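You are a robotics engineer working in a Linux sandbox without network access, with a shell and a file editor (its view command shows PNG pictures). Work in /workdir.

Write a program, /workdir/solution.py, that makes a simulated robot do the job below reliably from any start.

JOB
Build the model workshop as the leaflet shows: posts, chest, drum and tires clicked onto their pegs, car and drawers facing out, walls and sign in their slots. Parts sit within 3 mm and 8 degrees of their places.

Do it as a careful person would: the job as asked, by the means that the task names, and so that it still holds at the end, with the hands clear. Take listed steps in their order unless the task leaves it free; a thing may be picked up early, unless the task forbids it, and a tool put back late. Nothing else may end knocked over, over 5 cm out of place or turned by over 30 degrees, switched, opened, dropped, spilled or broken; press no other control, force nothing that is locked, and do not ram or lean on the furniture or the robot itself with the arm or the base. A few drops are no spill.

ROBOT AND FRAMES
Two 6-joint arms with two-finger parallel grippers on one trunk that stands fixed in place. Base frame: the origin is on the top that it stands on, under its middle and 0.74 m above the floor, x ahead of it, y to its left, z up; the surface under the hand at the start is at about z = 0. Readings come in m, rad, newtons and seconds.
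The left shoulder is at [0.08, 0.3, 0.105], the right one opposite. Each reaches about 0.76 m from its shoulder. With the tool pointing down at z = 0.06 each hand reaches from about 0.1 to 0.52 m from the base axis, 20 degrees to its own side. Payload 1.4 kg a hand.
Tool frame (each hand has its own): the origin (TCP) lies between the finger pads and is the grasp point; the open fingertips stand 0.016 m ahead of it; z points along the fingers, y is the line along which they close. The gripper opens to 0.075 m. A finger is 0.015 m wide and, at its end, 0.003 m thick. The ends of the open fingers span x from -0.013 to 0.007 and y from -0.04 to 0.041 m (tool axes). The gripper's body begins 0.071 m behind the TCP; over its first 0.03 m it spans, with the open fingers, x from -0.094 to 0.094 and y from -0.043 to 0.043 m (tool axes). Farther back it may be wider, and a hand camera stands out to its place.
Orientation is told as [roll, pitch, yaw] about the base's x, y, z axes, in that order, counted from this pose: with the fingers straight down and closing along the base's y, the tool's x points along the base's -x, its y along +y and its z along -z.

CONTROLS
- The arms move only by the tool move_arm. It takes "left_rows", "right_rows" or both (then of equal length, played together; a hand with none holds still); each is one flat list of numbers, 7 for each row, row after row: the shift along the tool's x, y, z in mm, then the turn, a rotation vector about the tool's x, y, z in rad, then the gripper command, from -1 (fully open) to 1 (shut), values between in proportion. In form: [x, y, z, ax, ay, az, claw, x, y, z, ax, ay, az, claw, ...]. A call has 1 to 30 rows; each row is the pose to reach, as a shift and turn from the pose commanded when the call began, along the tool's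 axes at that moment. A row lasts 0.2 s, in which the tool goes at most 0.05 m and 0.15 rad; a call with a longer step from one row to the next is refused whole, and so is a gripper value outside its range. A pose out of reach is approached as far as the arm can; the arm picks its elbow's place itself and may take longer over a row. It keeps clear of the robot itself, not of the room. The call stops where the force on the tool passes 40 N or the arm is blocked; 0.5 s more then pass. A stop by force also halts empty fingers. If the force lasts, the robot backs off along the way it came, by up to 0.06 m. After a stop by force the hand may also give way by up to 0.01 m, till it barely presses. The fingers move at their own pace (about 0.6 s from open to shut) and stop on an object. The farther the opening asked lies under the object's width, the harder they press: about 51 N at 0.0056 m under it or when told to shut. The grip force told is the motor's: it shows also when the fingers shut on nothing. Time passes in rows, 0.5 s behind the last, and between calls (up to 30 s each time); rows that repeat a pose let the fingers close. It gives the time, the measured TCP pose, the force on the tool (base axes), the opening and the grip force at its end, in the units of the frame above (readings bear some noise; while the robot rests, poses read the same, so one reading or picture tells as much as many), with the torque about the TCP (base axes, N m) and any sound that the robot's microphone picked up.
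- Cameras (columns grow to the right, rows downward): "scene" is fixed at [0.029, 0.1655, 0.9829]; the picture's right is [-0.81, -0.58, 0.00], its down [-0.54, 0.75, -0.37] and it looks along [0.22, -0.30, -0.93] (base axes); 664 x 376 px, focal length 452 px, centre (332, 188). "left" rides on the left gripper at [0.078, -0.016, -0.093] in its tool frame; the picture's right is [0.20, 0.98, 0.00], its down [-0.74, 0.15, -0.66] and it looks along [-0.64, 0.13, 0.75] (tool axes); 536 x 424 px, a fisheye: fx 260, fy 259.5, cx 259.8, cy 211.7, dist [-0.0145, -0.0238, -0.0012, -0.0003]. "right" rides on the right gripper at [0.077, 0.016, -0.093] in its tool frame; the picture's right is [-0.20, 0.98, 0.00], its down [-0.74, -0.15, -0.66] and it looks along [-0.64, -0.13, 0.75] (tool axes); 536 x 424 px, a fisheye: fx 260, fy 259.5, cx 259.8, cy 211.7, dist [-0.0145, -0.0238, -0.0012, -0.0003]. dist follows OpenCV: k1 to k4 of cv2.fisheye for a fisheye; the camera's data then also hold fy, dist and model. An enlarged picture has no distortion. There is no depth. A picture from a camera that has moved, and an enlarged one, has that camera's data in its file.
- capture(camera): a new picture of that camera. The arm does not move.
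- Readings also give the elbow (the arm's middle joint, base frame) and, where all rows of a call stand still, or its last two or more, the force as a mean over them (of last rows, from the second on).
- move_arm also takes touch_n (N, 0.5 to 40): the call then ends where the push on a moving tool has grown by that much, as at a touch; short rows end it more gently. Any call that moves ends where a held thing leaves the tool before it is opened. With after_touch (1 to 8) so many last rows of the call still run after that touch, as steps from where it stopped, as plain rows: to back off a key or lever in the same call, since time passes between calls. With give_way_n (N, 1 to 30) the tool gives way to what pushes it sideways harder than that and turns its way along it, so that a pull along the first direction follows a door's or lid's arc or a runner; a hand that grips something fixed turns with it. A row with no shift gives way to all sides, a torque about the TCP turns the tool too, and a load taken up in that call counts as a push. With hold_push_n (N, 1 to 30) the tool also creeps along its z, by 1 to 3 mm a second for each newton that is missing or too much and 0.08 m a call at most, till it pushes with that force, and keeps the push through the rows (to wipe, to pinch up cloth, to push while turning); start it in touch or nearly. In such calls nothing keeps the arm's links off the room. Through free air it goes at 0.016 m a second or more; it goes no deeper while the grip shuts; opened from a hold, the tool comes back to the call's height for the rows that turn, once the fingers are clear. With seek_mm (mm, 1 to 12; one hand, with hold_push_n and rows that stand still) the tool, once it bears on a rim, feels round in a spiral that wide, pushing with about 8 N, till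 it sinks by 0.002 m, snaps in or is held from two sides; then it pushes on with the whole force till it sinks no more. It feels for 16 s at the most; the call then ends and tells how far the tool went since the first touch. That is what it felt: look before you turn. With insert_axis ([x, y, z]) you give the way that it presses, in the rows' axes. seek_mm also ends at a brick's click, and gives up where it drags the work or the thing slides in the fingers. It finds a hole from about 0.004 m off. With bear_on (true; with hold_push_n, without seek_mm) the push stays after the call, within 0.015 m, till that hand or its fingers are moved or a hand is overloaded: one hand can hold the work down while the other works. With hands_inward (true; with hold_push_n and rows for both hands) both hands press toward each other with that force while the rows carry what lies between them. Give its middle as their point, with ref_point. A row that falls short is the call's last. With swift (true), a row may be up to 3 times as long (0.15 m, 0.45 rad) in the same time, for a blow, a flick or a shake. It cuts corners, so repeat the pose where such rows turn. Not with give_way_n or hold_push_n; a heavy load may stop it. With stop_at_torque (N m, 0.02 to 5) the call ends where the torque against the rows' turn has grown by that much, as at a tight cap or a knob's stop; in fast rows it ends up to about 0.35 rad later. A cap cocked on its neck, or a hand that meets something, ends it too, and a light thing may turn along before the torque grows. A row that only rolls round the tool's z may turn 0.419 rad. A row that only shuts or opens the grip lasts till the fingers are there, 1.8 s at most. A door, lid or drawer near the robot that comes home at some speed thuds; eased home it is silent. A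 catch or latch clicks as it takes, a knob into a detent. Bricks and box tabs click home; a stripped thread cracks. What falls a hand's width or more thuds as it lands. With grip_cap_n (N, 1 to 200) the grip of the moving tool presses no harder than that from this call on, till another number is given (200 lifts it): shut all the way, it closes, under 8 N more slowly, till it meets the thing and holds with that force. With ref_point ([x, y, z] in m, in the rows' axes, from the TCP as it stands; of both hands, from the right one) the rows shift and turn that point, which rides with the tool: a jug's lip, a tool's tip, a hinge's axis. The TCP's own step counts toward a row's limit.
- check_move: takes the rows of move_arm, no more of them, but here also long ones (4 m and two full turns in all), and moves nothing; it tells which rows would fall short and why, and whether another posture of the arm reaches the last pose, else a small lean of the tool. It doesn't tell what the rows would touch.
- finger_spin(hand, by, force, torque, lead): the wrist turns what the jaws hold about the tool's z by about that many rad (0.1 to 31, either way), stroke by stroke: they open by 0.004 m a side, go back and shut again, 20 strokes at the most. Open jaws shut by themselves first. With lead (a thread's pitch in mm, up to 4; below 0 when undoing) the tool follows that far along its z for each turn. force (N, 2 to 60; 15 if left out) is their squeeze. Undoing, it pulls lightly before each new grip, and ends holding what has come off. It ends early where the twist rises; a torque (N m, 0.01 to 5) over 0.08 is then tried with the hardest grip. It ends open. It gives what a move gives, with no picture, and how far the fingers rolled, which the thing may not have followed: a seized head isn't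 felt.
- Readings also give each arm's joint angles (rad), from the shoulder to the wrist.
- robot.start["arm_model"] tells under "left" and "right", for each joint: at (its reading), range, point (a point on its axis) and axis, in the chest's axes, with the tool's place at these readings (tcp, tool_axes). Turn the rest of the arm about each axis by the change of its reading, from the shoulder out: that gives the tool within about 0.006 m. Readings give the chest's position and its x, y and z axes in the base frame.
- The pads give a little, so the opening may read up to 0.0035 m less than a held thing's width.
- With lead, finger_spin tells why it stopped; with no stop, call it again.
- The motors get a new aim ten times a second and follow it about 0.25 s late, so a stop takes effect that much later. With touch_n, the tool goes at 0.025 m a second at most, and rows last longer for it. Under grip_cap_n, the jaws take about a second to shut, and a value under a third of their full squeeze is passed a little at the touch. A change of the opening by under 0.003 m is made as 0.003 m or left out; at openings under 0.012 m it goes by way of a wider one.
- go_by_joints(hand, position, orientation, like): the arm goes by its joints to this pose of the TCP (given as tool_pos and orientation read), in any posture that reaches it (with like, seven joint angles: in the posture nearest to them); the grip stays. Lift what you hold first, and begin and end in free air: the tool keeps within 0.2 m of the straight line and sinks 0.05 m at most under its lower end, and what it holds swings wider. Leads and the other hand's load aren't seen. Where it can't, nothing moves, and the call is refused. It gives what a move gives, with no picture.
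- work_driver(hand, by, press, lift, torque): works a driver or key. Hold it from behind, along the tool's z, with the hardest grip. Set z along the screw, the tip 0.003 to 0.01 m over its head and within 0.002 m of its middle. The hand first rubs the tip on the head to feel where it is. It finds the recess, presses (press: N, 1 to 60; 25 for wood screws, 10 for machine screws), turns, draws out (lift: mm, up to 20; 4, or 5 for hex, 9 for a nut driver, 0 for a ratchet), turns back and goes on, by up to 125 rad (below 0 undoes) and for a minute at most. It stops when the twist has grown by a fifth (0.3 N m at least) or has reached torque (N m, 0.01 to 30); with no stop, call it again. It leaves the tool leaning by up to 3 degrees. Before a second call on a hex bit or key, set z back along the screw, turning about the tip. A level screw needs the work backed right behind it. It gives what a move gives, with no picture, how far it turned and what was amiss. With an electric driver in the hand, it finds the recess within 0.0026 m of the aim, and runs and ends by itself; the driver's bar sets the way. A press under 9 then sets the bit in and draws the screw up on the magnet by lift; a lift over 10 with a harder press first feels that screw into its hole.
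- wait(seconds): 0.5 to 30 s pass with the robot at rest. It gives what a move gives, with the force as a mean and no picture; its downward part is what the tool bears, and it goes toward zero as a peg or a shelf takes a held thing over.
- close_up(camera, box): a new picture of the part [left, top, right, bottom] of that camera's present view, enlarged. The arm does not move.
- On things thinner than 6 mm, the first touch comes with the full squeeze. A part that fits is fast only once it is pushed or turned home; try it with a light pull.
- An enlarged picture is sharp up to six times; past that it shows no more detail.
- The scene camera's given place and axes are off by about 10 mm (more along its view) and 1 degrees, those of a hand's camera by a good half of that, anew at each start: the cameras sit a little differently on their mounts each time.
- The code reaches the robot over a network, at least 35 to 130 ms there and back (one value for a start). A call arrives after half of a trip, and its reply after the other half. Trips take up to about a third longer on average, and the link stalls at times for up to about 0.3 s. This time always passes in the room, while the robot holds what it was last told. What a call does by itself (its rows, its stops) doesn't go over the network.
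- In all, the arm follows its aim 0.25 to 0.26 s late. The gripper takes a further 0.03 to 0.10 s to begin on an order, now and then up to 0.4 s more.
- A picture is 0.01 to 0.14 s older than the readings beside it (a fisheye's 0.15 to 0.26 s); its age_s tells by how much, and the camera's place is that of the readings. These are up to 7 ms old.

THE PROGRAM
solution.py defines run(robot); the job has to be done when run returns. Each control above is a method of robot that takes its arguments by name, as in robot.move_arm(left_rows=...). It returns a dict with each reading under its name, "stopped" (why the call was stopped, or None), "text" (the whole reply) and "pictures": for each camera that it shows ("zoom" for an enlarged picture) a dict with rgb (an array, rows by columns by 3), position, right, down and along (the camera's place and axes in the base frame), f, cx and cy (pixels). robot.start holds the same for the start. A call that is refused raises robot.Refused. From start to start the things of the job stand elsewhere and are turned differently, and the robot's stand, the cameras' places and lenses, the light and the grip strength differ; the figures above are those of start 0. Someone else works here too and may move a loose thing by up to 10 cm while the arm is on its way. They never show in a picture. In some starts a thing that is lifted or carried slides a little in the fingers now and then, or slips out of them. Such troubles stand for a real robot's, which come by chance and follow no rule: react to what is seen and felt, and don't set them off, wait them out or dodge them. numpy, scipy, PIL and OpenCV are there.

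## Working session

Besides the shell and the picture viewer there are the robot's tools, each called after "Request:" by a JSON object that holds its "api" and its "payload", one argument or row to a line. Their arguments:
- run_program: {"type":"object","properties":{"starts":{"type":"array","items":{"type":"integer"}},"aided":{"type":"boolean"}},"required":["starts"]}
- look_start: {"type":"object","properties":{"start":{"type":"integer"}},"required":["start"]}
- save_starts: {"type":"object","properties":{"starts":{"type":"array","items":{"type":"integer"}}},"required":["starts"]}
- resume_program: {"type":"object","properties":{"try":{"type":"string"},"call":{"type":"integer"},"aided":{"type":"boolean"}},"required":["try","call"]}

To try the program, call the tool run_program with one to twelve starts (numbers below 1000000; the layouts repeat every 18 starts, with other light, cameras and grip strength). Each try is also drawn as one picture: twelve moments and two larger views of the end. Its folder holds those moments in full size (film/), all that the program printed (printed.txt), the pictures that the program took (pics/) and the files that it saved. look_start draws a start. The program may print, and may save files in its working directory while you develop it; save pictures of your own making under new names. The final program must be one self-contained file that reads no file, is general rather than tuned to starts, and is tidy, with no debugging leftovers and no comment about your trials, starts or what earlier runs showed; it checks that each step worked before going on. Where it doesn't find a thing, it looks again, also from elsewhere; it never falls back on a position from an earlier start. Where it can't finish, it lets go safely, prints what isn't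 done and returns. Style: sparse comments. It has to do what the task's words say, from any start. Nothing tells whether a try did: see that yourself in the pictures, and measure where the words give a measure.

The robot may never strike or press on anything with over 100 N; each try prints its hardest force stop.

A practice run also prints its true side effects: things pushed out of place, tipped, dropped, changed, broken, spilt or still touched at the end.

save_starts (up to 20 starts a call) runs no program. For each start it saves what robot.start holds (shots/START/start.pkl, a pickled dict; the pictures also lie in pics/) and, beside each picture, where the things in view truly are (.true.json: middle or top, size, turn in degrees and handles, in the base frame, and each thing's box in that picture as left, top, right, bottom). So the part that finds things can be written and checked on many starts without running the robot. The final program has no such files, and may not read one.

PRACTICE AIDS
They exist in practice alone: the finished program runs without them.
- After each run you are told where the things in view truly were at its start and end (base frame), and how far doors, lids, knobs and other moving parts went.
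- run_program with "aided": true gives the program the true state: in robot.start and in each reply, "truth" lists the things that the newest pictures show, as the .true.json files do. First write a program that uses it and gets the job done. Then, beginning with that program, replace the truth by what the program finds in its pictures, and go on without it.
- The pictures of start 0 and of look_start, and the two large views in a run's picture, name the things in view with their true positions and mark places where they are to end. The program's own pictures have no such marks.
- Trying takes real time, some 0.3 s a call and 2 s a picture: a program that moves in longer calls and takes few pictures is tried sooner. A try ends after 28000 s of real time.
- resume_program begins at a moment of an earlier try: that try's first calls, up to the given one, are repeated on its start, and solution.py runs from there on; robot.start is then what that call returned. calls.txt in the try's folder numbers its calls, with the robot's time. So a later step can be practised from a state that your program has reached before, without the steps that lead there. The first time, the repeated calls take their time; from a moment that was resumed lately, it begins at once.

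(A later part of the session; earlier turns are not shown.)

```bash
cd /workdir; cat src/c_vision.py src/d_parts.py
```

```text
# ---------------------------------------------------------------- pictures

# Middle hue and half width (degrees), the saturations between which the colour sets in, and their slope away from wood.
HUES = {"yellow": (47, 13, 0.47, 0.62, 0.017), "orange": (21, 10, 0.45, 0.65, -0.02), "red": (357, 14, 0.15, 0.5, 0),
        "blue": (220, 22, 0.15, 0.45, 0), "green": (128, 35, 0.15, 0.45, 0)}


class View:
    """A picture with its lens and the pose of its camera."""

    def __init__(self, picture, T):
        self.rgb = picture["rgb"].astype(np.float32) / 255
        self.f = np.array([picture["f"], picture.get("fy", picture["f"])])
        self.c = np.array([picture["cx"], picture["cy"]])
        self.dist = picture["dist"] if picture.get("model") == "fisheye" else None
        self.size = np.array(self.rgb.shape[1::-1])
        self.T = T
        self.cues = {}

    @property
    def eye(self):
        return self.T[:3, 3]

    def shrunk(self, by):
        small = copy.copy(self)
        small.size = np.int32(self.size / by)
        small.rgb, small.cues = cv2.resize(self.rgb, small.size, interpolation=cv2.INTER_AREA), {}
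        small.f, small.c = np.array([self.f, self.c]) * small.size / self.size
        return small

    def bend(self, a):
        k, b = self.dist, a * a
        return a * (1 + b * (k[0] + b * (k[1] + b * (k[2] + b * k[3]))))

    def project(self, P):
        d = (np.asarray(P) - self.eye) @ self.T[:3, :3]
        if self.dist is None:
            return self.c + self.f * d[..., :2] / np.maximum(d[..., 2:], 1e-4)
        r = np.maximum(norm(d[..., :2]), 1e-9)
        a = np.minimum(np.arctan2(r, d[..., 2]), 1.5)
        return self.c + self.f * d[..., :2] * (self.bend(a) / r)[..., None]

    def rays(self, uv):
        m = (np.asarray(uv, float) - self.c) / self.f
        if self.dist is not None:
            r, grid = np.maximum(norm(m), 1e-9), np.linspace(0, 1.5, 400)
            m = m * (np.tan(np.interp(r, self.bend(grid), grid)) / r)[..., None]
        return unit(np.concatenate([m, np.ones_like(m[..., :1])], -1)) @ self.T[:3, :3].T

    def on_level(self, uv, z):
        D = self.rays(uv)
        return self.eye + D * ((z - self.eye[2]) / np.minimum(D[..., 2], -1e-3))[..., None]

    def shows(self, uv, margin=3):
        ok = ((uv > margin) & (uv < self.size - margin)).all(-1)
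        return ok if self.dist is None else ok & (norm(uv - self.c) < 0.97 * self.f[0] - margin)

    def cue(self, name):
        if name not in self.cues:
            self.cues[name] = self.make_cue(name)
        return self.cues[name]

    def make_cue(self, name):
        if name == "smooth":
            return cv2.GaussianBlur(self.rgb, (0, 0), 0.7)
        if name == "hsv":
            return cv2.cvtColor(self.cue("smooth"), cv2.COLOR_RGB2HSV)
        if name == "any":
            return np.sqrt(self.cue("smooth") + 0.02)
        r, g, b = cv2.split(self.cue("smooth"))
        if name in ("light", "dark"):
            light = np.sqrt((r + g + b) / 3 + 0.02)
            return 2 * light if name == "light" else -2 * light
        if name == "paint":
            return 2 * (np.minimum(r, g) - b) / (np.maximum(r, g) + 0.1)
        hue, sat, val = cv2.split(self.cue("hsv"))
        if name == "rubber":
            around = cv2.medianBlur(np.uint8(cv2.resize(val, (64, 64), interpolation=cv2.INTER_AREA) * 255), 41)
            return ramp(255 * val / (cv2.resize(around, val.shape[::-1]) + 1.0), 0.95, 0.6).astype(np.float32)
        middle, half, lo, hi, slope = HUES[name]
        off = wrap(hue - middle, 360)
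        return np.float32(ramp(np.abs(off), half + 5, half - 2) * ramp(sat + slope * off, lo, hi) * ramp(val, 0.06, 0.14))

    def read(self, name, uv):
        uv = np.asarray(uv, np.float32) - 0.5
        if uv.ndim == 2:
            return self.read(name, uv[:, None] + 0.5)[:, 0]
        return cv2.remap(self.cue(name), uv, None, cv2.INTER_LINEAR, borderMode=cv2.BORDER_REPLICATE)


class Shape:
    """Convex pieces and flat marks."""

    def __init__(self, solids, marks=(), creases=0.3):
        self.solids, self.marks, self.creases = list(solids), list(marks), creases
        self.points = np.vstack([s.points for s in self.solids])
        self.lo, self.hi = self.points.min(0), self.points.max(0)
        self.centre = (self.lo + self.hi) / 2
        self.radius = norm(self.points - self.centre).max()

    def entry(self, T, eye, D, grow=0.0, colour=None):
        eye, D = apply(inv(T), eye), D @ T[:3, :3]
        t = np.full(len(D), np.inf)
        for s in self.solids:
            if colour is None or s.colour == colour:
                to = s.centre - eye
                near = np.flatnonzero(norm(np.cross(D, to)) < (s.radius + 2 * abs(grow)) * norm(D))
                if len(near):
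                    t[near] = np.minimum(t[near], s.entry(eye, D[near], grow))
        return t

    def edges(self, eye):
        """The edges that face the eye, as ends, outward ways, cues, weights and whether they are rims."""
        A, B, O, cue, weight, rim = [], [], [], [], [], []
        for s in self.solids:
            if s.colour is None:
                continue
            front = (s.n @ eye + s.d > 0)[s.sides]
            outline = front[:, 0] != front[:, 1]
            keep = outline | (front[:, 0] & s.sharp & (self.creases > 0))
            A += list(s.ends[keep, 0])
            B += list(s.ends[keep, 1])
            O += list(s.n[s.sides[keep]].sum(1))
            cue += [s.colour if o else "any" for o in outline[keep]]
            weight += [1.0 if o else self.creases for o in outline[keep]]
            rim += list(outline[keep])
        for a, b, away, facing, name, w in self.marks:
            if facing @ unit(eye - a) > 0.08:
                for store, value in zip((A, B, O, cue, weight, rim), (a, b, away, name, w, False)):
                    store.append(value)
        return [np.array(v) for v in (A, B, O, cue, weight, rim)]


class Contour:
    """Points on the visible edges of a shape in one view."""

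    def __init__(self, shape, T, view, blockers=(), spacing=5.0):
        self.view, self.uv = view, ()
        A, B, O, cue, weight, rim = shape.edges(apply(inv(T), view.eye))
        if not len(A):
            return
        step = spacing * max(norm(apply(T, shape.centre) - view.eye), 0.08) / view.f[0]
        length = norm(B - A)
        ends = np.cumsum(length)
        at = np.arange(step / 2, ends[-1], max(step, ends[-1] / 2500))
        e = np.searchsorted(ends, at)
        P = apply(T, B[e] + (A[e] - B[e]) * ((ends[e] - at) / length[e])[:, None])
        uv = view.project(P)
        keep = view.shows(uv) & ((P - view.eye) @ view.T[:3, 2] > 0.01)
        P, uv, e = P[keep], uv[keep], e[keep]
        keep = shape.entry(T, view.eye, P - view.eye, -0.1 * MM) > 0.999
        for other, at_pose, grow in blockers:
            keep[keep] = other.entry(at_pose, view.eye, P[keep] - view.eye, grow) > 1
        P, uv, e = P[keep], uv[keep], e[keep]
        along = view.project(P + unit(B - A)[e] @ T[:3, :3].T * 1e-4) - uv
        n = unit(along[:, ::-1] * [1, -1])
        n *= np.where(((view.project(P + O[e] @ T[:3, :3].T * 1e-4) - uv) * n).sum(1) < 0, -1, 1)[:, None]
        self.cue, self.weight = cue[e].astype("U8"), weight[e] * ramp(norm(along) / 1e-4 * step / spacing, 0, 0.7)
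        beside = view.rays(uv + 2 * n)
        for colour in set(self.cue[rim[e]]):
            inner = np.flatnonzero(rim[e] & (self.cue == colour))
            inner = inner[np.isfinite(shape.entry(T, view.eye, beside[inner], colour=colour))]
            self.cue[inner] = "any"
            self.weight[inner] *= shape.creases
        keep = self.weight > 0.05
        self.cue, self.weight, self.edge = self.cue[keep], self.weight[keep], e[keep]
        self.local, self.uv, self.n = apply(inv(T), P[keep]), uv[keep], n[keep]

    def contrast(self, shifts, gap=1.0):
        """How edge-like the picture is at each point, for each of its shifts."""
        out, at = np.zeros(shifts.shape[:2], np.float32), self.uv[:, None] + shifts
        n, side = self.n[:, None], self.n[:, None, ::-1] * [1, -1]

        def fall(name, i, by):
            return sum(self.view.read(name, at[i] + k * side[i] - by * n[i])
                       - self.view.read(name, at[i] + k * side[i] + by * n[i]) for k in (-1, 1)) / 2

        for name in set(self.cue):
            i = np.flatnonzero(self.cue == name)
            if name == "any":
                out[i] = 1.2 * norm(fall("any", i, gap))
            elif name in HUES:
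                out[i] = 3 * norm(fall("any", i, gap)) * (0.08 + np.clip(1.5 * fall(name, i, gap + 1), 0, 1))
            else:
                out[i] = np.maximum(fall(name, i, gap), 0)
        return out

    def scan(self, reach):
        self.step = max(0.5, reach / 24)
        self.s = np.arange(-int(reach / self.step) - 1, int(reach / self.step) + 2) * self.step
        self.strength = self.contrast(self.s[:, None] * self.n[:, None], max(1.0, self.step))

    def offsets(self, T):
        return ((self.view.project(apply(T, self.local)) - self.uv) * self.n).sum(1)

    def slopes(self, T):
        P = apply(T, self.local)
        uv = self.view.project(P)
        G = np.stack([((self.view.project(P + 1e-5 * e) - uv) * self.n).sum(1) for e in np.eye(3)], 1) / 1e-5
        return np.c_[G, np.cross(P - T[:3, 3], G)]

    def peaks(self, offsets, width):
        """The edge that each point most likely belongs to, and how sure that is."""
        S = self.strength
        top = (S[:, 1:-1] >= S[:, :-2]) & (S[:, 1:-1] > S[:, 2:])
        merit = top * np.sqrt(S[:, 1:-1]) * np.exp(-0.5 * ((self.s[1:-1] - offsets[:, None]) / width) ** 2)
        i, k = np.arange(len(S)), merit.argmax(1) + 1
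        a, b, c = S[i, k - 1], S[i, k], S[i, k + 1]
        fine = np.clip(0.5 * (c - a) / np.maximum(2 * b - a - c, 1e-6), -0.5, 0.5)
        return self.s[k] + fine * self.step, ramp(b, 0.03, 0.15) * (merit.max(1) > 0)


class Fit:
    """A pose with the share of edges that back it, their number, their lead over the rest, and its covariance."""

    def __init__(self, T, share=0.0, count=0.0, cov=None, contours=()):
        self.T, self.share, self.count, self.cov, self.contours = T, share, count, cov, contours
        self.evidence = count * (1 - 0.4 / share) if share > 0 else -50.0


def spread(mm, deg):
    return np.diag(np.r_[np.broadcast_to(mm, 3) * MM, np.broadcast_to(deg, 3) * DEG] ** 2)


def about_point(cov, T, point, axes=np.eye(3)):
    """The covariance of the pose T, from one that holds for turns about a point, along the given axes."""
    A = np.kron(np.eye(2), axes)
    A[:3, 3:] = np.cross(np.eye(3), T[:3, 3] - point).T @ axes
    return A @ cov @ A.T


def sweep(shape, T, cov, view, blockers, reach, count=3):
    """The shifts of the pose, by up to `reach` pixels, at which its edges meet the picture's best."""
    small = view.shrunk(max(reach / 20, 1))
    contour = Contour(shape, T, small, blockers, max(3.0, small.size[0] / 50))
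    if len(contour.uv) < 8:
        return []
    grid = np.stack(np.meshgrid(*[np.linspace(-1, 1, 31)] * 2), -1) * min(reach, 20)
    S = contour.contrast(np.broadcast_to(grid.reshape(-1, 2), (len(contour.uv), 31 * 31, 2)), 1.5)
    merit = cv2.GaussianBlur((contour.weight @ (S / (S + 0.2))).reshape(31, 31), (0, 0), 0.7)
    tops = merit == cv2.dilate(merit, np.ones((5, 5), np.uint8))
    middle = apply(T, contour.local.mean(0))
    J = (small.project(middle + 1e-5 * np.eye(3)) - small.project(middle)).T / 1e-5
    move = cov[:3, :3] @ J.T @ inv(J @ cov[:3, :3] @ J.T)
    return [shift(*(move @ d)) @ T for d in grid[tops][np.argsort(-merit[tops])[:count]]]


def search(contours, T, mean, cov, count):
    """The best few poses within the scanned reach, by mean shift from many starts."""
    J, S = np.vstack([c.slopes(T) for c in contours]), np.vstack([c.strength for c in contours])
    w, s, step = np.concatenate([c.weight for c in contours]), contours[0].s, contours[0].step
    peaks = (S == cv2.dilate(S, np.ones((1, 3), np.uint8))) * S ** 2 / (S ** 2 + 0.02)
    info, off, rows = inv(cov), delta(mean, T), np.arange(len(J))
    JJ = (J[:, :, None] * J[:, None]).reshape(-1, 36)
    C = inv(info + (w @ JJ).reshape(6, 6) / w.sum() / (0.4 * s[-1]) ** 2)
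    D = np.random.default_rng(0).normal(size=(80, 6)) @ np.linalg.cholesky(C).T
    D[0] = 0
    for width in np.geomspace(s[-1] / 4, max(s[-1] / 14, 1.2), 4):
        K = np.exp(-0.5 * ((s[:, None] - s) / width) ** 2)
        mass = peaks @ K + 1e-9
        goal = (peaks * s) @ K / mass
        for _ in range(4):
            k = np.clip(np.rint((D @ J.T - s[0]) / step).astype(int), 0, len(s) - 1)
            pull = w * ramp(mass[rows, k], 0.02, 0.8)
            H, g = (pull @ JJ).reshape(-1, 6, 6), (pull * goal[rows, k]) @ J
            D = np.linalg.solve(H + 8 * width ** 2 * info, (g - 8 * width ** 2 * info @ off)[..., None])[..., 0]
    merit, kept = pull.sum(1) - ((D + off) @ info * (D + off)).sum(1), []
    for d in D[np.argsort(-merit)]:
        if len(kept) < count and all(norm(J @ (d - other)) > 1.5 * width * len(J) ** 0.5 for other in kept):
            kept.append(d)
    return [nudge(T, d) for d in kept]


def likeliest(fits, mean, cov):
    return max(fits, key=lambda f: f.evidence - delta(mean, f.T) @ inv(cov) @ delta(mean, f.T))


def fit(shape, T, cov, views, blockers=(), reach=(12, 5), mean=None, branches=2):
    """Fits the shape's edges to the views, from T, which is known to within cov."""
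    mean, info, r = T if mean is None else mean, inv(cov), reach[0]
    contours = [Contour(shape, T, v, blockers, 7.0 if r > 6 else 4.0) for v in views]
    contours = [c for c in contours if len(c.uv)]
    if sum(len(c.uv) for c in contours) < 8:
        return Fit(T, cov=cov)
    for c in contours:
        c.scan(r)
    if r > 6:
        return likeliest([fit(shape, start, cov, views, blockers, reach[1:], mean, 1)
                          for start in search(contours, T, mean, cov, branches)], mean, cov)
    for width in (r, r / 2, r / 3, r / 4, 1.0):
        H, g = info.copy(), -info @ delta(mean, T)
        for c in contours:
            now = c.offsets(T)
            goal, sure = c.peaks(now, max(width, 1.5))
            c.miss = goal - now
            c.backed = sure * ramp(np.abs(c.miss), 2.2, 1.2)
            w = 0.5 * c.weight * sure / (1 + (c.miss / max(width, 1.0)) ** 2) ** 2
            J = c.slopes(T)
            H += J.T @ (J * w[:, None])
            g += J.T @ (w * c.miss)
        T = nudge(T, np.linalg.solve(H, g))
    if len(reach) > 1:
        return fit(shape, T, cov, views, blockers, reach[1:], mean)
    count = sum(c.weight @ c.backed for c in contours)
    return Fit(T, count / sum(c.weight.sum() for c in contours), count, inv(H), contours)


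# ---------------------------------------------------------------- the kit (mm; z up, the open side toward -y)

BOTH = (-1, 1)
UPRIGHT, ON_SIDE, UPSIDE_DOWN = np.eye(3), about(1, np.pi / 2), about(0, np.pi)
ON_FACE, ON_BACK = about(0, np.pi / 2), about(0, -np.pi / 2)
LEANS = np.arange(0, 360, 6) * DEG


class Kind:
    """What is known of a part beforehand.

    bulk: boxes that cover it. rests: the ways in which it can lie. order: its symmetry about z (0 if round).
    pinches: where it can be held, as point, closing axis, width, depth past the point, and cost.
    sink: how far it goes down into its seat. push: the force that takes it home."""

    def __init__(self, name, shape, bulk, pinches=(), rests=(UPRIGHT,), order=1, colour=None, sink=7, push=28):
        self.name, self.shape, self.rests, self.order, self.colour = name, shape, rests, order, colour
        self.sink, self.rise, self.push = sink * MM, max(sink + 9, 22) * MM, push
        self.blocks = [Block(*extents) for extents in bulk]
        self.skin = np.vstack([b.skin(0.014) for b in self.blocks])
        self.turns = pose(about(2, np.arange(order or 24) * 2 * np.pi / (order or 24)))
        grasps, self.widths, self.costs = [], [], []
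        for (point, axis, width, depth, cost), sign in itertools.product(pinches, BOTH):
            across = turn(np.cross(EY, axis) * np.pi / 2) @ pose(about(2, (sign < 0) * np.pi) @ about(1, LEANS))
            G = shift(*np.multiply(point, MM)) @ across @ shift(-MM, 0, (depth - 16) * MM)
            balls = np.vstack([hand_balls(hand, (width + 1.6) * MM) for hand in HANDS])
            gap = np.min([s.gap(apply_all(G, balls[:, :3])) for s in shape.solids], 0) - 1.4 * balls[:, 3]
            grasps.append(G)
            self.widths.append(width * MM)
            self.costs.append(np.where(gap.min(1) > 0, cost, np.inf))
        self.grasps, self.widths, self.costs = np.array(grasps), np.array(self.widths), np.array(self.costs)

    def resting(self, R, xy, level=TABLE):
        """The pose in which it lies on a level, turned by R, with its middle over xy."""
        low = (self.shape.points @ np.swapaxes(R, -1, -2))[..., 2].min(-1)
        p = np.asarray(xy)[..., :2] - (R @ self.shape.centre)[..., :2]
        return pose(R, np.concatenate([p, np.broadcast_to(level - low, p.shape[:-1])[..., None]], -1))

    def levelled(self, T):
        """The nearest turn in which it can rest."""
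        ups = (np.array(self.rests)[:, 2] @ self.turns[:, :3, :3]).reshape(-1, 3)
        return swing(T[:3, :3] @ ups[(ups @ T[2, :3]).argmax()], EZ) @ T[:3, :3]


def hole(r, z, facing, at=(0, 0)):
    return patch(ring(r, z, at, 16), facing, "dark")


def on_faces(x, z, cue, sides=range(4), y=2.5, faces=BOTH):
    """Sides of a rectangle (bottom, right, top, left) that is drawn on a plate's faces."""
    corners = rect(x, z, 0)[:, [0, 2, 1]]
    return [patch(corners + s * y * EY, s * EY, cue)[k] for s in faces for k in sides]


def slab_kind():
    marks = patch(rect(100, (68.5, 73.5), 0), EZ, "dark") + patch(rect(120, 80, 0), EZ, "any")
    for s in BOTH:
        marks += patch(rect((s * 107.45, s * 112.5), 56, 0), EZ, "dark")
    for x, y in (((-98.2, -96.4), (-67, 57)), ((21.4, 23.2), (-67, 57)), ((-97, 22), (55.9, 57.7)),
                 ((-97, 22), (-68.1, -66.3))):
        marks += [m for m in patch(rect(x, y, 0), EZ, "paint", 0.7) if norm(m[1] - m[0]) > 0.01]
    for x in -104.8 + 13.97 * np.arange(15):
        marks += patch([(x, -78, 0), (x + 7.2, -78, 0), (x + 13.9, -71.4, 0), (x + 6.7, -71.4, 0)], EZ, "paint", 0.7)
    return Kind("slab", Shape([box(120, 80, (-17, 0))], marks), [(120, 80, (-17, 0))])


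def post_kind():
    solids = [lathe([(9.1, 0), (9.1, 7.6), (8.5, 8.3)], "yellow"), lathe([(2.85, 25), (2.85, 43), (1.9, 44)], "any"),
              lathe([(6.3, 8.3), (7, 9), (7, 24.2), (6.2, 25)], "yellow")]
    pinches = [((0, 0, 18), EY, 14, 6, 0), ((0, 0, 21), EY, 14, 5.5, 0.2)]
    bulk = [(9.4, 9.4, (0, 8.3)), (7, 7, (8.3, 25)), (3, 3, (25, 44))]
    return Kind("post", Shape(solids, hole(3.1, 0, -EZ)), bulk, pinches, (UPRIGHT, about(1, 98 * DEG)), 0, "yellow")


def drum_kind():
    solids = [lathe([(7.85, 0), (7.85, 21.8)], "orange"), lathe([(8.2, 21.8), (8.2, 23)], "orange")]
    solids += [lathe([(7.8, z - 0.6), (8.2, z), (7.8, z + 0.6)], "any") for z in (8, 15)]
    pinches = [((0, 0, 15), EY, 16, 6, 0)]
    return Kind("drum", Shape(solids, hole(3.05, 0, -EZ)), [(8, 8, (0, 23))], pinches,
                (UPRIGHT, ON_SIDE, UPSIDE_DOWN), 0, "orange")


def tires_kind():
    solids = [lathe([(8.5, 0), (9.45, 0.95), (9.45, 21.2), (8.5, 22.2)], "dark")]
    marks = hole(5, 22.2, EZ) + patch(ring(4.1, 22.2, n=16), EZ, "light") + hole(3.05, 0, -EZ)
    return Kind("tires", Shape(solids, marks), [(9.5, 9.5, (0, 22))], [((0, 0, 14), EY, 19, 6, 0)],
                (UPRIGHT, ON_SIDE, UPSIDE_DOWN), 0, "rubber")


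def chest_kind():
    marks = hole(2.05, 0, -EZ, (-10, 0)) + hole(2.05, 0, -EZ, (10, 0)) + patch(rect(16, 7.2, 28), EZ, "dark")
    marks += on_faces(16, (5.3, 6.5), "dark", (0, 2), 7.7)
    pinches = [((0, 0, 19), EY, 15.4, 7, 0), ((0, 0, 18), EX, 33.6, 5.5, 0.2), ((0, 0, 14), EZ, 28, 5.5, 0.4)]
    rests = (UPRIGHT, ON_FACE, ON_BACK, UPSIDE_DOWN, ON_SIDE, ON_SIDE.T)
    return Kind("chest", Shape([box(16.8, 7.7, (0, 27.3), "red")], marks), [(17, 8, (0, 28))], pinches, rests, 1, "red")


def deck_kind():
    solids, marks = [box(24.7, 58, (0, 8.7), "any"), box(11, 56, (8.6, 8.8), "blue")], []
    for s in BOTH:
        solids += [box((s * 24.5, s * 51), 8, (0, 8.5), "blue"), box((s * 22.6, s * 24.9), 58, (8.7, 11.5), "yellow"),
                   box(22.4, (s * 56, s * 58), (8.7, 14.5), "yellow")]
        marks += hole(3.5, 8.5, EZ, (s * 43, 0)) + hole(3.5, 0, -EZ, (s * 43, 0))
    pinches = [((0, s * y, 7), EX, 49.6, 5, cost) for s in BOTH for y, cost in ((18, 0), (32, 0.8))]
    bulk = [(25, 58, (0, 11)), (51, 8, (0, 9))] + [(23, (s * 55, s * 58), (0, 15)) for s in BOTH]
    return Kind("deck", Shape(solids, marks), bulk, pinches, order=2, colour="blue", sink=19, push=0)


def car_kind():
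    def mirrored(points):
        return [(s * x, y, z) for x, y, z in points for s in BOTH]

    body = [(16.8, -52.5, 8.5), (16.8, -52.5, 13.5), (4, -52.5, 15), (19.2, -37.5, 5), (19.2, -37.5, 17),
            (18.2, -45.5, 5.5), (17.9, -46.5, 16.5), (4, -47.5, 18.3), (4, -19.5, 19.7), (18.9, -19.5, 18),
            (19.2, 36.5, 5), (19.2, 36.5, 17.7), (4, 36.5, 19.7), (17.2, 52.5, 7.8), (17.2, 52.5, 15.2),
            (4, 52.5, 16.7), (18.2, 46.5, 5.5), (4, 47.5, 19)]
    cabin = [(16.7, -18.5, 18.2), (16.7, 35.5, 18.2), (14.2, -5, 28), (14.2, 19.5, 28)]
    solids = [Solid(mirrored(body), "green"), Solid(mirrored(cabin)), box(19, 35, (0, 4))]
    marks = []
    for s in BOTH:
        marks += patch([(s, -19.5, 20.4), (s, -48.4, 18.5), (s * 4.5, -48.4, 18.5), (s * 4.5, -19.5, 20.4)], EZ, "light")
        marks += patch([(s * 17.2, -17, 18.9), (s * 17.2, 33.6, 18.9), (s * 14.9, 18.7, 27.3), (s * 14.9, -3.8, 27.3)],
                       unit(s * EX + 0.3 * EZ), "dark")
    for low, high in (((15.6, -16, 20), (14.3, -4.7, 28.3)), ((15.2, 33.8, 19.2), (12.6, 20.4, 28.1))):
        a, b, c, d = mirrored([low, high])
        marks += patch([a, b, d, c], unit(np.sign(low[1]) * EY + 1.3 * EZ), "dark")
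    pinches = [((0, y, 14), EX, 38.5, 5.5, abs(y) / 40) for y in (0, -16, 16)]
    return Kind("car", Shape(solids, marks, 0), [(20, 52.5, (0, 20)), (17, (-18, 35), (20, 29))], pinches,
                colour="green", push=0)


def plate_pinches(points, depth, lever):
    return [((s * x, 0, z), EY, 5, depth, (x / lever) ** 2) for x, z in points for s in BOTH if x or s > 0]


def long_wall_kind():
    marks = on_faces(34, (0, 62), "any", (1, 2, 3))
    for s in BOTH:
        marks += on_faces((s * 51.1, s * 97.1), (33, 64), "light")
        marks += on_faces((s * 34, s * 112.5), (20.1, 23.3), "light", (0, 2))
    shape = Shape([box(112.5, 2.5, (0, 80), "any"), box(99.5, 2.3, (-9.5, 0))], marks)
    pinches = plate_pinches(((0, 68), (25, 68), (50, 68), (75, 68), (98, 66)), 12, 55)
    return Kind("long wall", shape, [(112.5, 2.5, (-9.5, 80))], pinches, order=2, sink=9.5, push=10)


def side_wall_kind():
    solids = [box(68, 2.5, (0, 67.8), "any"), box(55, 2.3, (-9.5, 0))]
    for end, notch, lead in ((-68, -56.75, -59.75), (68, -51.3, -48.3)):
        outline = ((end, 67.8), (end, 80), (lead, 80), (notch, 77), (notch, 67.8))
        solids.append(Solid([(x, s * 2.6, z) for x, z in outline for s in BOTH], "light"))
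    marks = on_faces(27.4, (27.5, 54.4), "light") + on_faces(68, (17.1, 19.8), "light", (0, 2))
    pinches = plate_pinches(((0, 68), (18, 68), (36, 68), (55, 58), (55, 20)), 12, 45)
    return Kind("side wall", Shape(solids, marks, 0), [(68, 2.5, (-9.5, 80))], pinches, sink=9.5, push=10)


def sign_kind():
    solids = [box(117, 2.3, (0, 27.6), "blue")] + [box((s * 117, s * 122), 6, (0, 28), "light") for s in BOTH]
    bulk = [(117, 2.5, (0, 28))] + [((s * 117, s * 122), 6, (0, 28)) for s in BOTH]
    pinches = plate_pinches(((0, 22), (25, 22), (50, 22), (80, 22)), 7, 50)
    return Kind("sign", Shape(solids), bulk, pinches, order=2, colour="blue", sink=12, push=6)


SLAB, POST, DRUM, TIRES, CHEST = slab_kind(), post_kind(), drum_kind(), tires_kind(), chest_kind()
DECK, CAR, LONG_WALL, SIDE_WALL, SIGN = deck_kind(), car_kind(), long_wall_kind(), side_wall_kind(), sign_kind()


def seat(x, y, z=0, yaw=0):
    return pose(about(2, yaw * DEG), np.array([x, y, z]) * MM)


# The leaflet's steps: each part with its place on the slab.
STEPS = [(POST, seat(-81, 2)), (POST, seat(5, 2)), (DECK, seat(-38, 2, 25)), (CAR, seat(-38, 2, 33.7)),
         (CHEST, seat(62, 48)), (TIRES, seat(52, -44)), (DRUM, seat(82, 0)), (LONG_WALL, seat(0, 71)),
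         (SIDE_WALL, seat(-110, 0, 0, 90)), (SIDE_WALL, seat(110, 0, 0, 90)), (SIGN, seat(0, -54, 68))]
```

```bash
cd /workdir; cat src/e_motion.py src/f_calib.py src/g_cell.py
```

```text
# ---------------------------------------------------------------- moving and looking

def camera_pose(picture):
    U, _, V = np.linalg.svd(np.array([picture["right"], picture["down"], picture["along"]]).T)
    return pose(U @ V, picture["position"])


class Arm:
    """One arm. Its poses are true ones: the readings, corrected by the calibration."""

    def __init__(self, cell, hand):
        self.cell, self.robot, self.hand = cell, cell.robot, hand
        self.offsets, self.drift = np.zeros(6), np.eye(4)
        self.opening, self.held, self.index = OPEN, None, None
        self.read(self.robot.start)
        picture = self.robot.start["pictures"][hand]
        self.mount = self.given_mount = inv(self.reading) @ camera_pose(picture)
        self.lens, self.home = View(picture, np.eye(4)), self.q

    def read(self, reply):
        roll, pitch, yaw = reply[self.hand + "_orientation"]
        self.reading = pose(about(2, yaw) @ about(1, pitch) @ about(0, roll) @ DOWN, reply[self.hand + "_tool_pos"])
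        self.width = reply[self.hand + "_width"]
        self.force = np.array(reply[self.hand + "_contact_force"])

    @property
    def q(self):
        return inverse(self.hand, self.reading) + self.offsets

    @property
    def T(self):
        return self.forward(self.q)

    def chain(self, Q):
        T, joints = chain(self.hand, Q)
        return self.drift @ T, apply(self.drift, joints)

    def forward(self, Q):
        return self.chain(Q)[0]

    def inverse(self, T):
        return inverse(self.hand, inv(self.drift) @ T)

    def room(self, Q):
        """How far the joints stay from their limits."""
        return np.minimum(Q - self.offsets - Q_LOW, Q_HIGH - Q + self.offsets).min(-1)

    def gaps(self, Q, opening=None, load=None, blocks=None):
        """The least distance of the arm, and of the load's points (tool frame), from what is in the way."""
        balls = hand_balls(self.hand, self.opening if opening is None else opening)
        if load is not None:
            balls = np.vstack([balls, np.c_[load, np.zeros(len(load))]])
        T, joints = self.chain(Q)
        links, radii = arm_balls(joints)
        P = np.concatenate([apply_all(T, balls[:, :3]), links], 1)
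        blocks = self.cell.blocks(self) if blocks is None else blocks
        tips = np.r_[balls[:, 2] > 0, np.zeros(len(radii))]
        upper_arm = joints[:, :1] + (joints[:, 1:2] - joints[:, :1]) * np.linspace(0.1, 0.5, 5)[:, None]
        own = norm(upper_arm - (T @ self.mount)[:, None, :3, 3] + 0.015 * (T @ self.mount)[:, None, :3, 2]).min(1) - 0.062
        return np.minimum(least_gap(P, np.r_[balls[:, 3], radii], blocks, TABLE - 8 * MM * tips), own)

    def load(self):
        return None if self.held is None else apply(self.held.local, self.held.kind.skin)

    def blocks(self, q=None, opening=None):
        """This arm as it stands in the other's way."""
        T, joints = self.chain(self.q if q is None else q)
        half, s = (opening or self.opening) / 2 / MM, side(self.hand)
        out = [Block(*extents, T) for extents in (
            ((-28, 7), half + 9, (-13, 16)), ((-60, 7), half + 20, (-42, -13)), ((-94, 7), half + 23, (-66, -42)),
            ((-96, 8), 46, (-200, -62)), ((8, 105), (-2 * s, 35 * s), (-131, -90)))]
        for a, b, half in zip(joints, joints[1:], (45, 60, 40, 40)):
            out.append(Block(half, half, (-35, norm(b - a) / MM + 35), pose(swing(EZ, b - a), a)))
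        return out

    def play(self, poses, **options):
        """One call through these true poses."""
        claw = float(np.clip(1 - 2 * self.opening / OPEN, -1, 1))
        told = forward(self.hand, self.inverse(np.array(poses)) - self.offsets)
        rows = [[*(D[:3, 3] / MM), *rotvec(D[:3, :3]), claw] for D in inv(self.reading) @ told]
        return self.call(rows, **options)

    def call(self, rows, **options):
        reply = self.robot.move_arm(**{self.hand + "_rows": [float(v) for v in np.ravel(rows)]}, **options)
        self.cell.hear(reply)
        return reply

    def follow(self, path):
        """Goes along joint waypoints, easing in and out of each call."""
        Q = np.vstack([between(a, b, 0.01)[1:] for a, b in zip(path, path[1:])])
        while len(Q):
            Q = np.vstack([between(self.q, Q[0], 0.01), Q[1:]])
            T = self.forward(Q)
            turns = np.arccos(np.clip(((T[1:, :3, :3] * T[:-1, :3, :3]).sum((1, 2)) - 1) / 2, -1, 1))
            cost = np.maximum.reduce([norm(np.diff(T[:, :3, 3], axis=0)) / 0.035, turns / 0.12,
                                      np.abs(np.diff(Q, axis=0)).max(1) / 0.13])
            s = np.r_[0, np.cumsum(cost + 1e-9)]
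            last = np.searchsorted(s, 23, "right") - 1
            n = int(s[last]) + 3
            speed = np.minimum(np.minimum(np.arange(1, n + 1), np.arange(n, 0, -1)), 2.5)
            at = np.cumsum(speed) / speed.sum() * s[last]
            rows = np.stack([np.interp(at, s, column) for column in Q.T], 1)
            reply = self.play(self.forward(np.vstack([rows, rows[-1]])))
            if reply["stopped"] or norm(self.T[:3, 3] - T[last, :3, 3]) > 0.02:
                raise Trouble(f"the {self.hand} arm was held up on its way")
            Q = Q[last + 1:]

    def travel(self, q, margin=0.018):
        blocks, load = self.cell.blocks(self), self.load()
        path = route(self.q, q, lambda Q: self.gaps(Q, load=load, blocks=blocks), margin, self.cell.rng)
        if path is None:
            raise Trouble(f"no free way for the {self.hand} arm")
        self.follow(path)

    def slide(self, T, step=0.012, rest=1, **options):
        """Goes straight to the pose."""
        start = self.T
        d = delta(start, T)
        n = int(min(max(norm(d[:3]) / step, norm(d[3:]) / 0.08), 26)) + 1
        reply = self.play([nudge(start, d * min(k / n, 1)) for k in range(1, n + rest + 1)], **options)
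        if reply["stopped"] and not options:
            raise Trouble(f"the {self.hand} hand ran into something")
        if "out of reach" in reply["text"] and norm(self.T[:3, 3] - T[:3, 3]) > 3 * MM:
            raise Trouble(f"the {self.hand} hand fell short")
        return reply

    def settle(self, T, point=(0, 0, 0), tolerance=0.5 * MM, tries=4):
        """Corrects the pose till it is right at a point of the tool's frame."""
        for _ in range(tries):
            now = self.T
            if norm(apply(now, point) - apply(T, point)) < tolerance and norm(delta(now, T)[3:]) < 8 * tolerance:
                return
            self.slide(T)

    def grip(self, opening, rows=4):
        self.opening = opening
        return self.play([self.T] * rows)

    def view(self, points=None, least=90):
        """A new picture from the hand, enlarged on these points."""
        if points is None:
            picture = self.robot.capture(camera=self.hand)["pictures"][self.hand]
        else:
            uv = self.lens.project(apply(inv(self.T @ self.mount), points))
            lo, hi = np.clip(uv.min(0), 0, self.lens.size), np.clip(uv.max(0), 0, self.lens.size)
            half = np.clip((hi - lo).max(), least, 330) / 2
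            middle = np.clip((lo + hi) / 2, half + [35, 0], self.lens.size - half - [50, 0])
            frame = [int(round(v)) for v in np.r_[middle - half, middle + half]]
            picture = self.robot.close_up(camera=self.hand, box=frame)["pictures"]["zoom"]
        q = inverse(self.hand, camera_pose(picture) @ inv(self.given_mount))
        view = View(picture, self.forward(q + self.offsets) @ self.mount)
        view.arm, view.q, view.width = self, q, self.width
        return view

    def vantages(self, target, distance, cost, count=1, margin=0.025, owner=None, blocks=None):
        """Joint angles from which the camera has a free view of the target, cheapest first.

        cost takes the camera poses and the joint angles."""
        rng, n = self.cell.rng, 5000
        R = about(2, rng.uniform(-np.pi, np.pi, n)) @ about(1, rng.uniform(-0.7, 0.6, n))
        R = R @ about(0, rng.uniform(-0.7, 0.7, n)) @ DOWN
        up = rng.uniform(0.15, 0.5, n)
        sight = np.c_[np.zeros(n), -np.sin(up), np.cos(up)] * rng.uniform(*distance, (n, 1))
        T = pose(R, target - (R @ apply(self.mount, sight)[..., None])[..., 0])
        Q = self.inverse(T)
        ok = self.room(Q) > 0.03
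        Q, eyes = Q[ok], T[ok] @ self.mount
        order = np.argsort(cost(eyes, Q))
        blocks = self.cell.blocks(self) if blocks is None else blocks
        screens = [b for b in blocks if b.owner != "unknown" and b.gap(target) > 2 * MM
                   and (owner is None or b.owner is not owner)]
        found = []
        for batch in np.array_split(order, len(order) // 60 + 1):
            if len(found) >= count or not len(batch):
                break
            line = target + (eyes[batch, None, :3, 3] - target) * np.linspace(0.04, 0.8, 40)[:, None]
            clear = least_gap(line, np.zeros(40), screens, -1) > 3 * MM
            found += list(Q[batch][clear & (self.gaps(Q[batch], load=self.load(), blocks=blocks) > margin)])
        return np.array(found[:count]).reshape(-1, 6)

    def effort(self, Q):
        return np.abs(Q - self.q).max(-1)


# ---------------------------------------------------------------- calibration

SLAB_TOP = 0.0185
PLAY = np.array([0.08, 0.07, 0.07, 0.17, 0.15, 0.1]) * DEG


def flatten(view, middle, half, z, pixel):
    """Where the cells of a square grid on the level z lie in the picture, and which of them it shows."""
    steps = (np.arange(2 * int(half / pixel) + 1) - int(half / pixel)) * pixel
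    x, y = np.meshgrid(middle[0] + steps, middle[1] + steps)
    P = np.stack([x, y, np.full_like(x, z)], -1)
    uv = view.project(P)
    return P, uv, view.shows(uv) & ((P - view.eye) @ view.T[:3, 2] > 0.02)


def slab_guesses(view):
    """Poses of the pale rectangles of the slab's size that stand out most."""
    pixel = 4 * MM
    P, uv, shown = flatten(view, (0.3, 0), 0.42, SLAB_TOP, pixel)
    pale = np.sqrt(view.read("smooth", uv).min(-1))
    pale = np.where(shown, pale, np.median(pale[shown])).astype(np.float32)
    x, y = np.meshgrid(*[np.arange(-42, 43) * pixel] * 2)
    found = []
    for yaw in np.arange(0, 180, 5) * DEG:
        edge = np.maximum(np.abs(x * np.cos(yaw) + y * np.sin(yaw)) - 0.12, np.abs(y * np.cos(yaw) - x * np.sin(yaw)) - 0.08)
        inner, outer = edge < 0, (edge > 0) & (edge < 0.02)
        contrast = cv2.filter2D(pale, -1, np.float32(inner / inner.sum() - outer / outer.sum()))
        for i, j in np.argwhere(contrast == cv2.dilate(contrast, np.ones((25, 25), np.uint8))):
            found.append((contrast[i, j], yaw, P[i, j]))
    kept = []
    for _, yaw, p in sorted(found, key=lambda f: -f[0]):
        if len(kept) < 3 and all(norm(p - other) > 0.06 for _, other in kept):
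            kept.append((yaw, p))
    return [pose(about(2, yaw + flip), p) for yaw, p in kept for flip in (0, np.pi)]


def twists(arm, Q, point):
    """How a frame at the point, riding on the tool, moves with each joint."""
    D = (arm.forward(Q[..., None, :] + 1e-6 * np.eye(6)) @ inv(arm.forward(Q))[..., None, :, :] - np.eye(4)) / 1e-6
    turns = np.stack([D[..., 2, 1], D[..., 0, 2], D[..., 1, 0]], -1)
    return np.swapaxes(np.concatenate([(D @ np.r_[point, 1])[..., :3], turns], -1), -1, -2)


class Calibration:
    """Each arm's joint offsets, camera mount and drift, from sightings of the slab and of the fingers."""

    PRIOR = np.tile(np.r_[np.array([1.2, 0.7, 0.7, 3, 2.5, 2.5]) * DEG, [5 * MM] * 3, [0.5 * DEG] * 3,
                          [0.03] * 3, np.array([0.6, 0.5, 0.1]) * DEG], 2)

    def __init__(self, arms):
        self.arms, self.sights, self.fingers, self.moves = arms, [], [], []
        self.x, self.slab = np.zeros(36), None

    def add_slab(self, view, found):
        J = twists(view.arm, view.q, found.T[:3, 3]) * PLAY
        weight = inv(np.linalg.cholesky(found.cov + J @ J.T + spread(0.15, 0.05)))
        self.sights.append((view.arm, view.q, inv(view.T) @ found.T, weight))
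        best = self.solve(self.moves)
        if best[0] > 25 + 8 * len(self.sights):
            for k in set(range(1, len(self.sights))) - set(self.moves):
                other = self.solve(self.moves + [k])
                best = min(best, (other[0] + 30, *other[1:]), key=lambda s: s[0])
        self.adopt(*best)

    def add_fingers(self, arm, mount):
        self.fingers.append((arm, mount))
        self.adopt(*self.solve(self.moves))

    def part(self, x, arm):
        x = x[18 * HANDS.index(arm.hand):]
        return x[:6], nudge(arm.given_mount, x[6:12]), nudge(np.eye(4), x[12:18])

    def solve(self, moves):
        """`moves` lists the sightings before which the slab was moved."""
        epochs = np.searchsorted(sorted(moves), np.arange(len(self.sights)), "right")

        def tool(x, arm, q):
            offsets, _, drift = self.part(x, arm)
            return drift @ forward(arm.hand, q + offsets)

        def seen(x, k):
            arm, q, X, _ = self.sights[k]
            return tool(x, arm, q) @ self.part(x, arm)[1] @ X

        firsts = [seen(self.x, k) for k in [0] + sorted(moves)]
        firsts = [pose(about(2, heading(T[:, 0])), (*T[:2, 3], SLAB_TOP)) for T in firsts]

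        def misses(x):
            slabs = x[36:].reshape(-1, 6)
            out = [x[:36] / self.PRIOR, (slabs[:, 2:5] / [0.7 * MM, 0.25 * DEG, 0.25 * DEG]).ravel()]
            for arm in self.arms:
                off = (tool(x, arm, arm.home) - forward(arm.hand, arm.home))[:3, 3]
                out.append(off / [2.5 * MM, 2.5 * MM, 1.5 * MM])
            for k, e in enumerate(epochs):
                out.append(self.sights[k][3] @ delta(nudge(firsts[e], slabs[e]), seen(x, k)))
            for arm, mount in self.fingers:
                off = delta(np.eye(4), mount @ inv(self.part(x, arm)[1]))
                out.append(off / np.repeat([0.25 * MM, 0.4 * DEG], 3))
            return np.concatenate(out)

        s = least_squares(misses, np.r_[self.x, np.zeros(6 * len(firsts))], x_scale=0.01, ftol=1e-3, max_nfev=12)
        last = np.r_[:36, len(s.x) - 6:len(s.x)]
        return 2 * s.cost, moves, s.x[:36], nudge(firsts[-1], s.x[-6:]), inv(s.jac.T @ s.jac)[np.ix_(last, last)]

    def adopt(self, misfit, moves, x, slab, cov):
        self.misfit, self.moves, self.x, self.slab, self.cov = misfit, moves, x, slab, cov
        for arm in self.arms:
            arm.offsets, arm.mount, arm.drift = self.part(x, arm)

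    def doubt(self, arm, Q):
        """The covariance of the slab's pose as it would be seen from these joint angles."""
        T = arm.forward(Q)
        R, lever = T[:, :3, :3], self.slab[:3, 3] - (T @ arm.mount)[:, :3, 3]
        J = np.zeros((len(Q), 6, 42))
        k = 18 * HANDS.index(arm.hand)
        J[:, :, k:k + 6] = twists(arm, Q, self.slab[:3, 3])
        J[:, :3, k + 6:k + 9] = J[:, 3:, k + 9:k + 12] = R
        J[:, :3, k + 9:k + 12] = np.cross(R, lever[..., None], axis=1)
        J[:, :, k + 12:k + 18] = np.eye(6)
        J[:, :3, k + 15:k + 18] = np.cross(np.eye(3), self.slab[:3, 3]).T
        J[:, :, 36:] = -np.eye(6)
        return J @ self.cov @ np.swapaxes(J, 1, 2) + spread(0.6, 0.17)


# ---------------------------------------------------------------- the table and what is on it

PARK = np.array([-0.5, -0.5, 1.85, 1.35, 1.57, 0])
STANDS = [Block(46, 46, (0, 55)), Block((-300, 32), 32, (0, 1200))]
STANDS += [Block((10, 118), (y - 55, y + 55), (0, 135)) for y in (-300, 300)]
PEGS = np.array([(-81, 2), (5, 2), (82, 0), (52, -44), (52, 48), (72, 48)]) * MM
FINGER_SHAPE = Shape([Solid(FINGER[FINGER[:, 2] >= -8 * MM] / MM), Solid(FINGER[FINGER[:, 2] <= -8 * MM] / MM)])
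BODY_SHAPE = Shape([box((-96, 8), 64, (-90, -58))])


def hand_shapes(T, width, grow):
    out = shift(0, width / 2, 0)
    return [(FINGER_SHAPE, T @ out, grow), (FINGER_SHAPE, T @ MIRROR @ out, grow), (BODY_SHAPE, T, grow)]


def hand_screens(view, grow=1.5 * MM):
    """The parts of its own hand that hide things from the view."""
    return hand_shapes(view.T @ inv(view.arm.mount), view.width, grow)


def furniture(W):
    """The rack, the leaflet stands and the other kit's mat, which stand together; W is the long wall's place."""
    leaflet, backs = W @ shift(0.146, 0, 0) @ turn(EY * 29 * DEG), W @ shift(0.152, 0, 0) @ turn(EY * 8 * DEG)
    return [Block(71, (-158, 23), (0, 16), W), Block((0, 200), (-620, -188), (0, 310), leaflet),
            Block((0, 200), (-172, 700), (0, 275), backs), Block((0, 200), (-1100, -630), (0, 275), backs),
            Block((-170, 150), (72, 700), (0, 42), W)]


class Thing:
    """A part. It lies on the table, or rides on its parent: the slab or an arm."""

    def __init__(self, kind, T):
        self.kind, self.local, self.parent, self.seat = kind, T, None, None

    @property
    def T(self):
        return self.local if self.parent is None else self.parent.T @ self.local

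    def put(self, T, parent=None):
        self.parent, self.local = parent, T if parent is None else inv(parent.T) @ T

    @property
    def middle(self):
        return apply(self.T, self.kind.shape.centre)

    def blocks(self, T=None):
        T = self.T if T is None else T
        return [Block(*b.extents, T, self) for b in self.kind.blocks]


class Cell:
    def __init__(self, robot):
        self.robot, self.rng = robot, np.random.default_rng(1)
        self.arms = [Arm(self, hand) for hand in HANDS]
        self.calibration = Calibration(self.arms)
        self.things = []
        self.fixed = [Block(1000, 1000, (0, 85), owner="unknown"), Block((470, 1000), 1000, (0, 280), owner="unknown")]

    def hear(self, reply):
        for arm in self.arms:
            arm.read(reply)

    def other(self, arm):
        return self.arms[arm is self.arms[0]]

    def blocks(self, arm):
        out = STANDS + self.fixed + self.other(arm).blocks()
        return out + [b for t in self.things if t is not arm.held for b in t.blocks()]

    def level(self, P):
        """The height of what bears a thing at these places."""
        z = np.zeros(np.shape(P)[:-1])
        for T, x, y, top in ((self.rack, (-145, 135), (-650, 37), TABLE), (self.rack, 71, (-158, 23), 0.016),
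                             (self.slab.T, 120, 80, SLAB_TOP)):
            z = np.where(Block(x, y, 500, T).gap(P) < 0, top, z)
        return z

    def even(self, P, size):
        return np.ptp(self.level(np.asarray(P)[..., None, :] + ring(size, 0, n=8)), axis=-1) == 0

    def free_spots(self, thing, blocks, count=12):
        """Resting poses at well-spread free places on the table and the slab."""
        kind, size = thing.kind, min(thing.kind.shape.radius, 0.05)
        if kind in (LONG_WALL, SIDE_WALL):
            return []
        P = np.array(list(itertools.product(np.arange(0.16, 0.48, 0.01), np.arange(-0.42, 0.25, 0.01), [0])))
        P[:, 2] = self.level(P)
        on_slab = apply(inv(self.slab.T), P)[:, :2]
        roomy = (np.abs(on_slab) < np.array([0.104, 0.066]) - size).all(1) & (cdist(on_slab, PEGS).min(1) > size + 4 * MM)
        P = P[np.where(P[:, 2] > TABLE, roomy & (size < 0.03), self.even(P, size + 4 * MM))]
        room = np.min([np.where(b.hi[2] > P[:, 2] + 3 * MM, b.gap(P + 0.01 * EZ), 1) for b in blocks], 0) - size
        P, merit = P[room > 0.012], np.minimum(room[room > 0.012], 0.07)
        rests = [R for R in kind.rests if R is UPRIGHT or R[2] @ thing.T[2, :3] > 0.9 or thing.T[2, 2] < -0.5]
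        poses = [np.zeros((0, 4, 4))]
        for _ in range(min(count, len(P))):
            p = P[merit.argmax()]
            merit = np.minimum(merit, 0.5 * norm(P - p))
            for R in rests if p[2] < SLAB_TOP else [UPRIGHT]:
                T = kind.resting(about(2, np.arange(0, 360, 15) * DEG) @ R, p, p[2])
                higher = [b for b in blocks if b.hi[2] > p[2] + 3 * MM]
                poses.append(T[least_gap(apply_all(T, kind.skin), np.zeros(len(kind.skin)), higher, -1) > 0.012])
        return np.concatenate(poses)

    def park(self, arm):
        if np.abs(arm.q - PARK - arm.offsets).max() > 0.1:
            arm.travel(PARK + arm.offsets)

    def rise(self):
        for arm in self.arms:
            arm.slide(nudge(arm.T, np.array([-0.01, 0, 0.03, 0, -0.05, 0])))
            arm.slide(nudge(arm.T, np.array([-0.04, 0, 0.04, 0, -0.2, 0])))

    def seek_slab(self, arm, view):
        screens = hand_screens(view, 5 * MM)
        fits = [fit(SLAB.shape, T, spread((12, 12, 10), 3), [view], screens, (30, 20, 10, 5, 3)) for T in slab_guesses(view)]
        return max(fits, key=lambda f: f.share * (f.count > 100))

    def sight_slab(self, arm):
        """Adds the slab, as seen from where the arm is, to the calibration."""
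        known = self.calibration.slab
        view = arm.view(None if known is None else apply(known, SLAB.shape.points))
        found = Fit(None)
        if known is not None:
            doubt = self.calibration.doubt(arm, arm.q[None])[0] + spread(3, 0.5)
            found = fit(SLAB.shape, known, doubt, [view], hand_screens(view, 5 * MM), (30, 15, 5, 3))
        if found.share < 0.7:
            view = view if known is None else arm.view()
            found = self.seek_slab(arm, view)
        if found.share < 0.7 or found.count < 100:
            return False
        self.calibration.add_slab(view, found)
        return True

    def calibrate(self, arm, count):
        """Looks at the slab from the poses that tell most about the arm."""
        self.park(self.other(arm))
        cal, seen = self.calibration, 0
        for attempt in range(count + 8):
            if cal.slab is None:
                middle = np.array([0.3, 0.02, 0]) + min(attempt, 2) * self.rng.uniform(-0.04, 0.04, 3) * [1, 1, 0]
                Q = arm.vantages(middle, (0.25, 0.32), lambda E, Q: self.rng.random(len(Q)) * attempt * 0.1 + norm(E[:, :2, 3] - middle[:2]))
            else:
                def cost(E, Q):
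                    low = unit(E[:, :3, 3] - cal.slab[:3, 3])[:, 2] < 0.6
                    return 0.8 * arm.effort(Q) + 20 * low - np.linalg.slogdet(cal.doubt(arm, Q))[1] + 20 * (arm.effort(Q) < 0.3)
                Q = arm.vantages(cal.slab[:3, 3], (0.17, 0.33), cost)
            if len(Q):
                arm.travel(Q[0])
                seen += self.sight_slab(arm)
            if seen == count:
                return
        if seen < 3:
            raise Trouble("the slab was not found")
```

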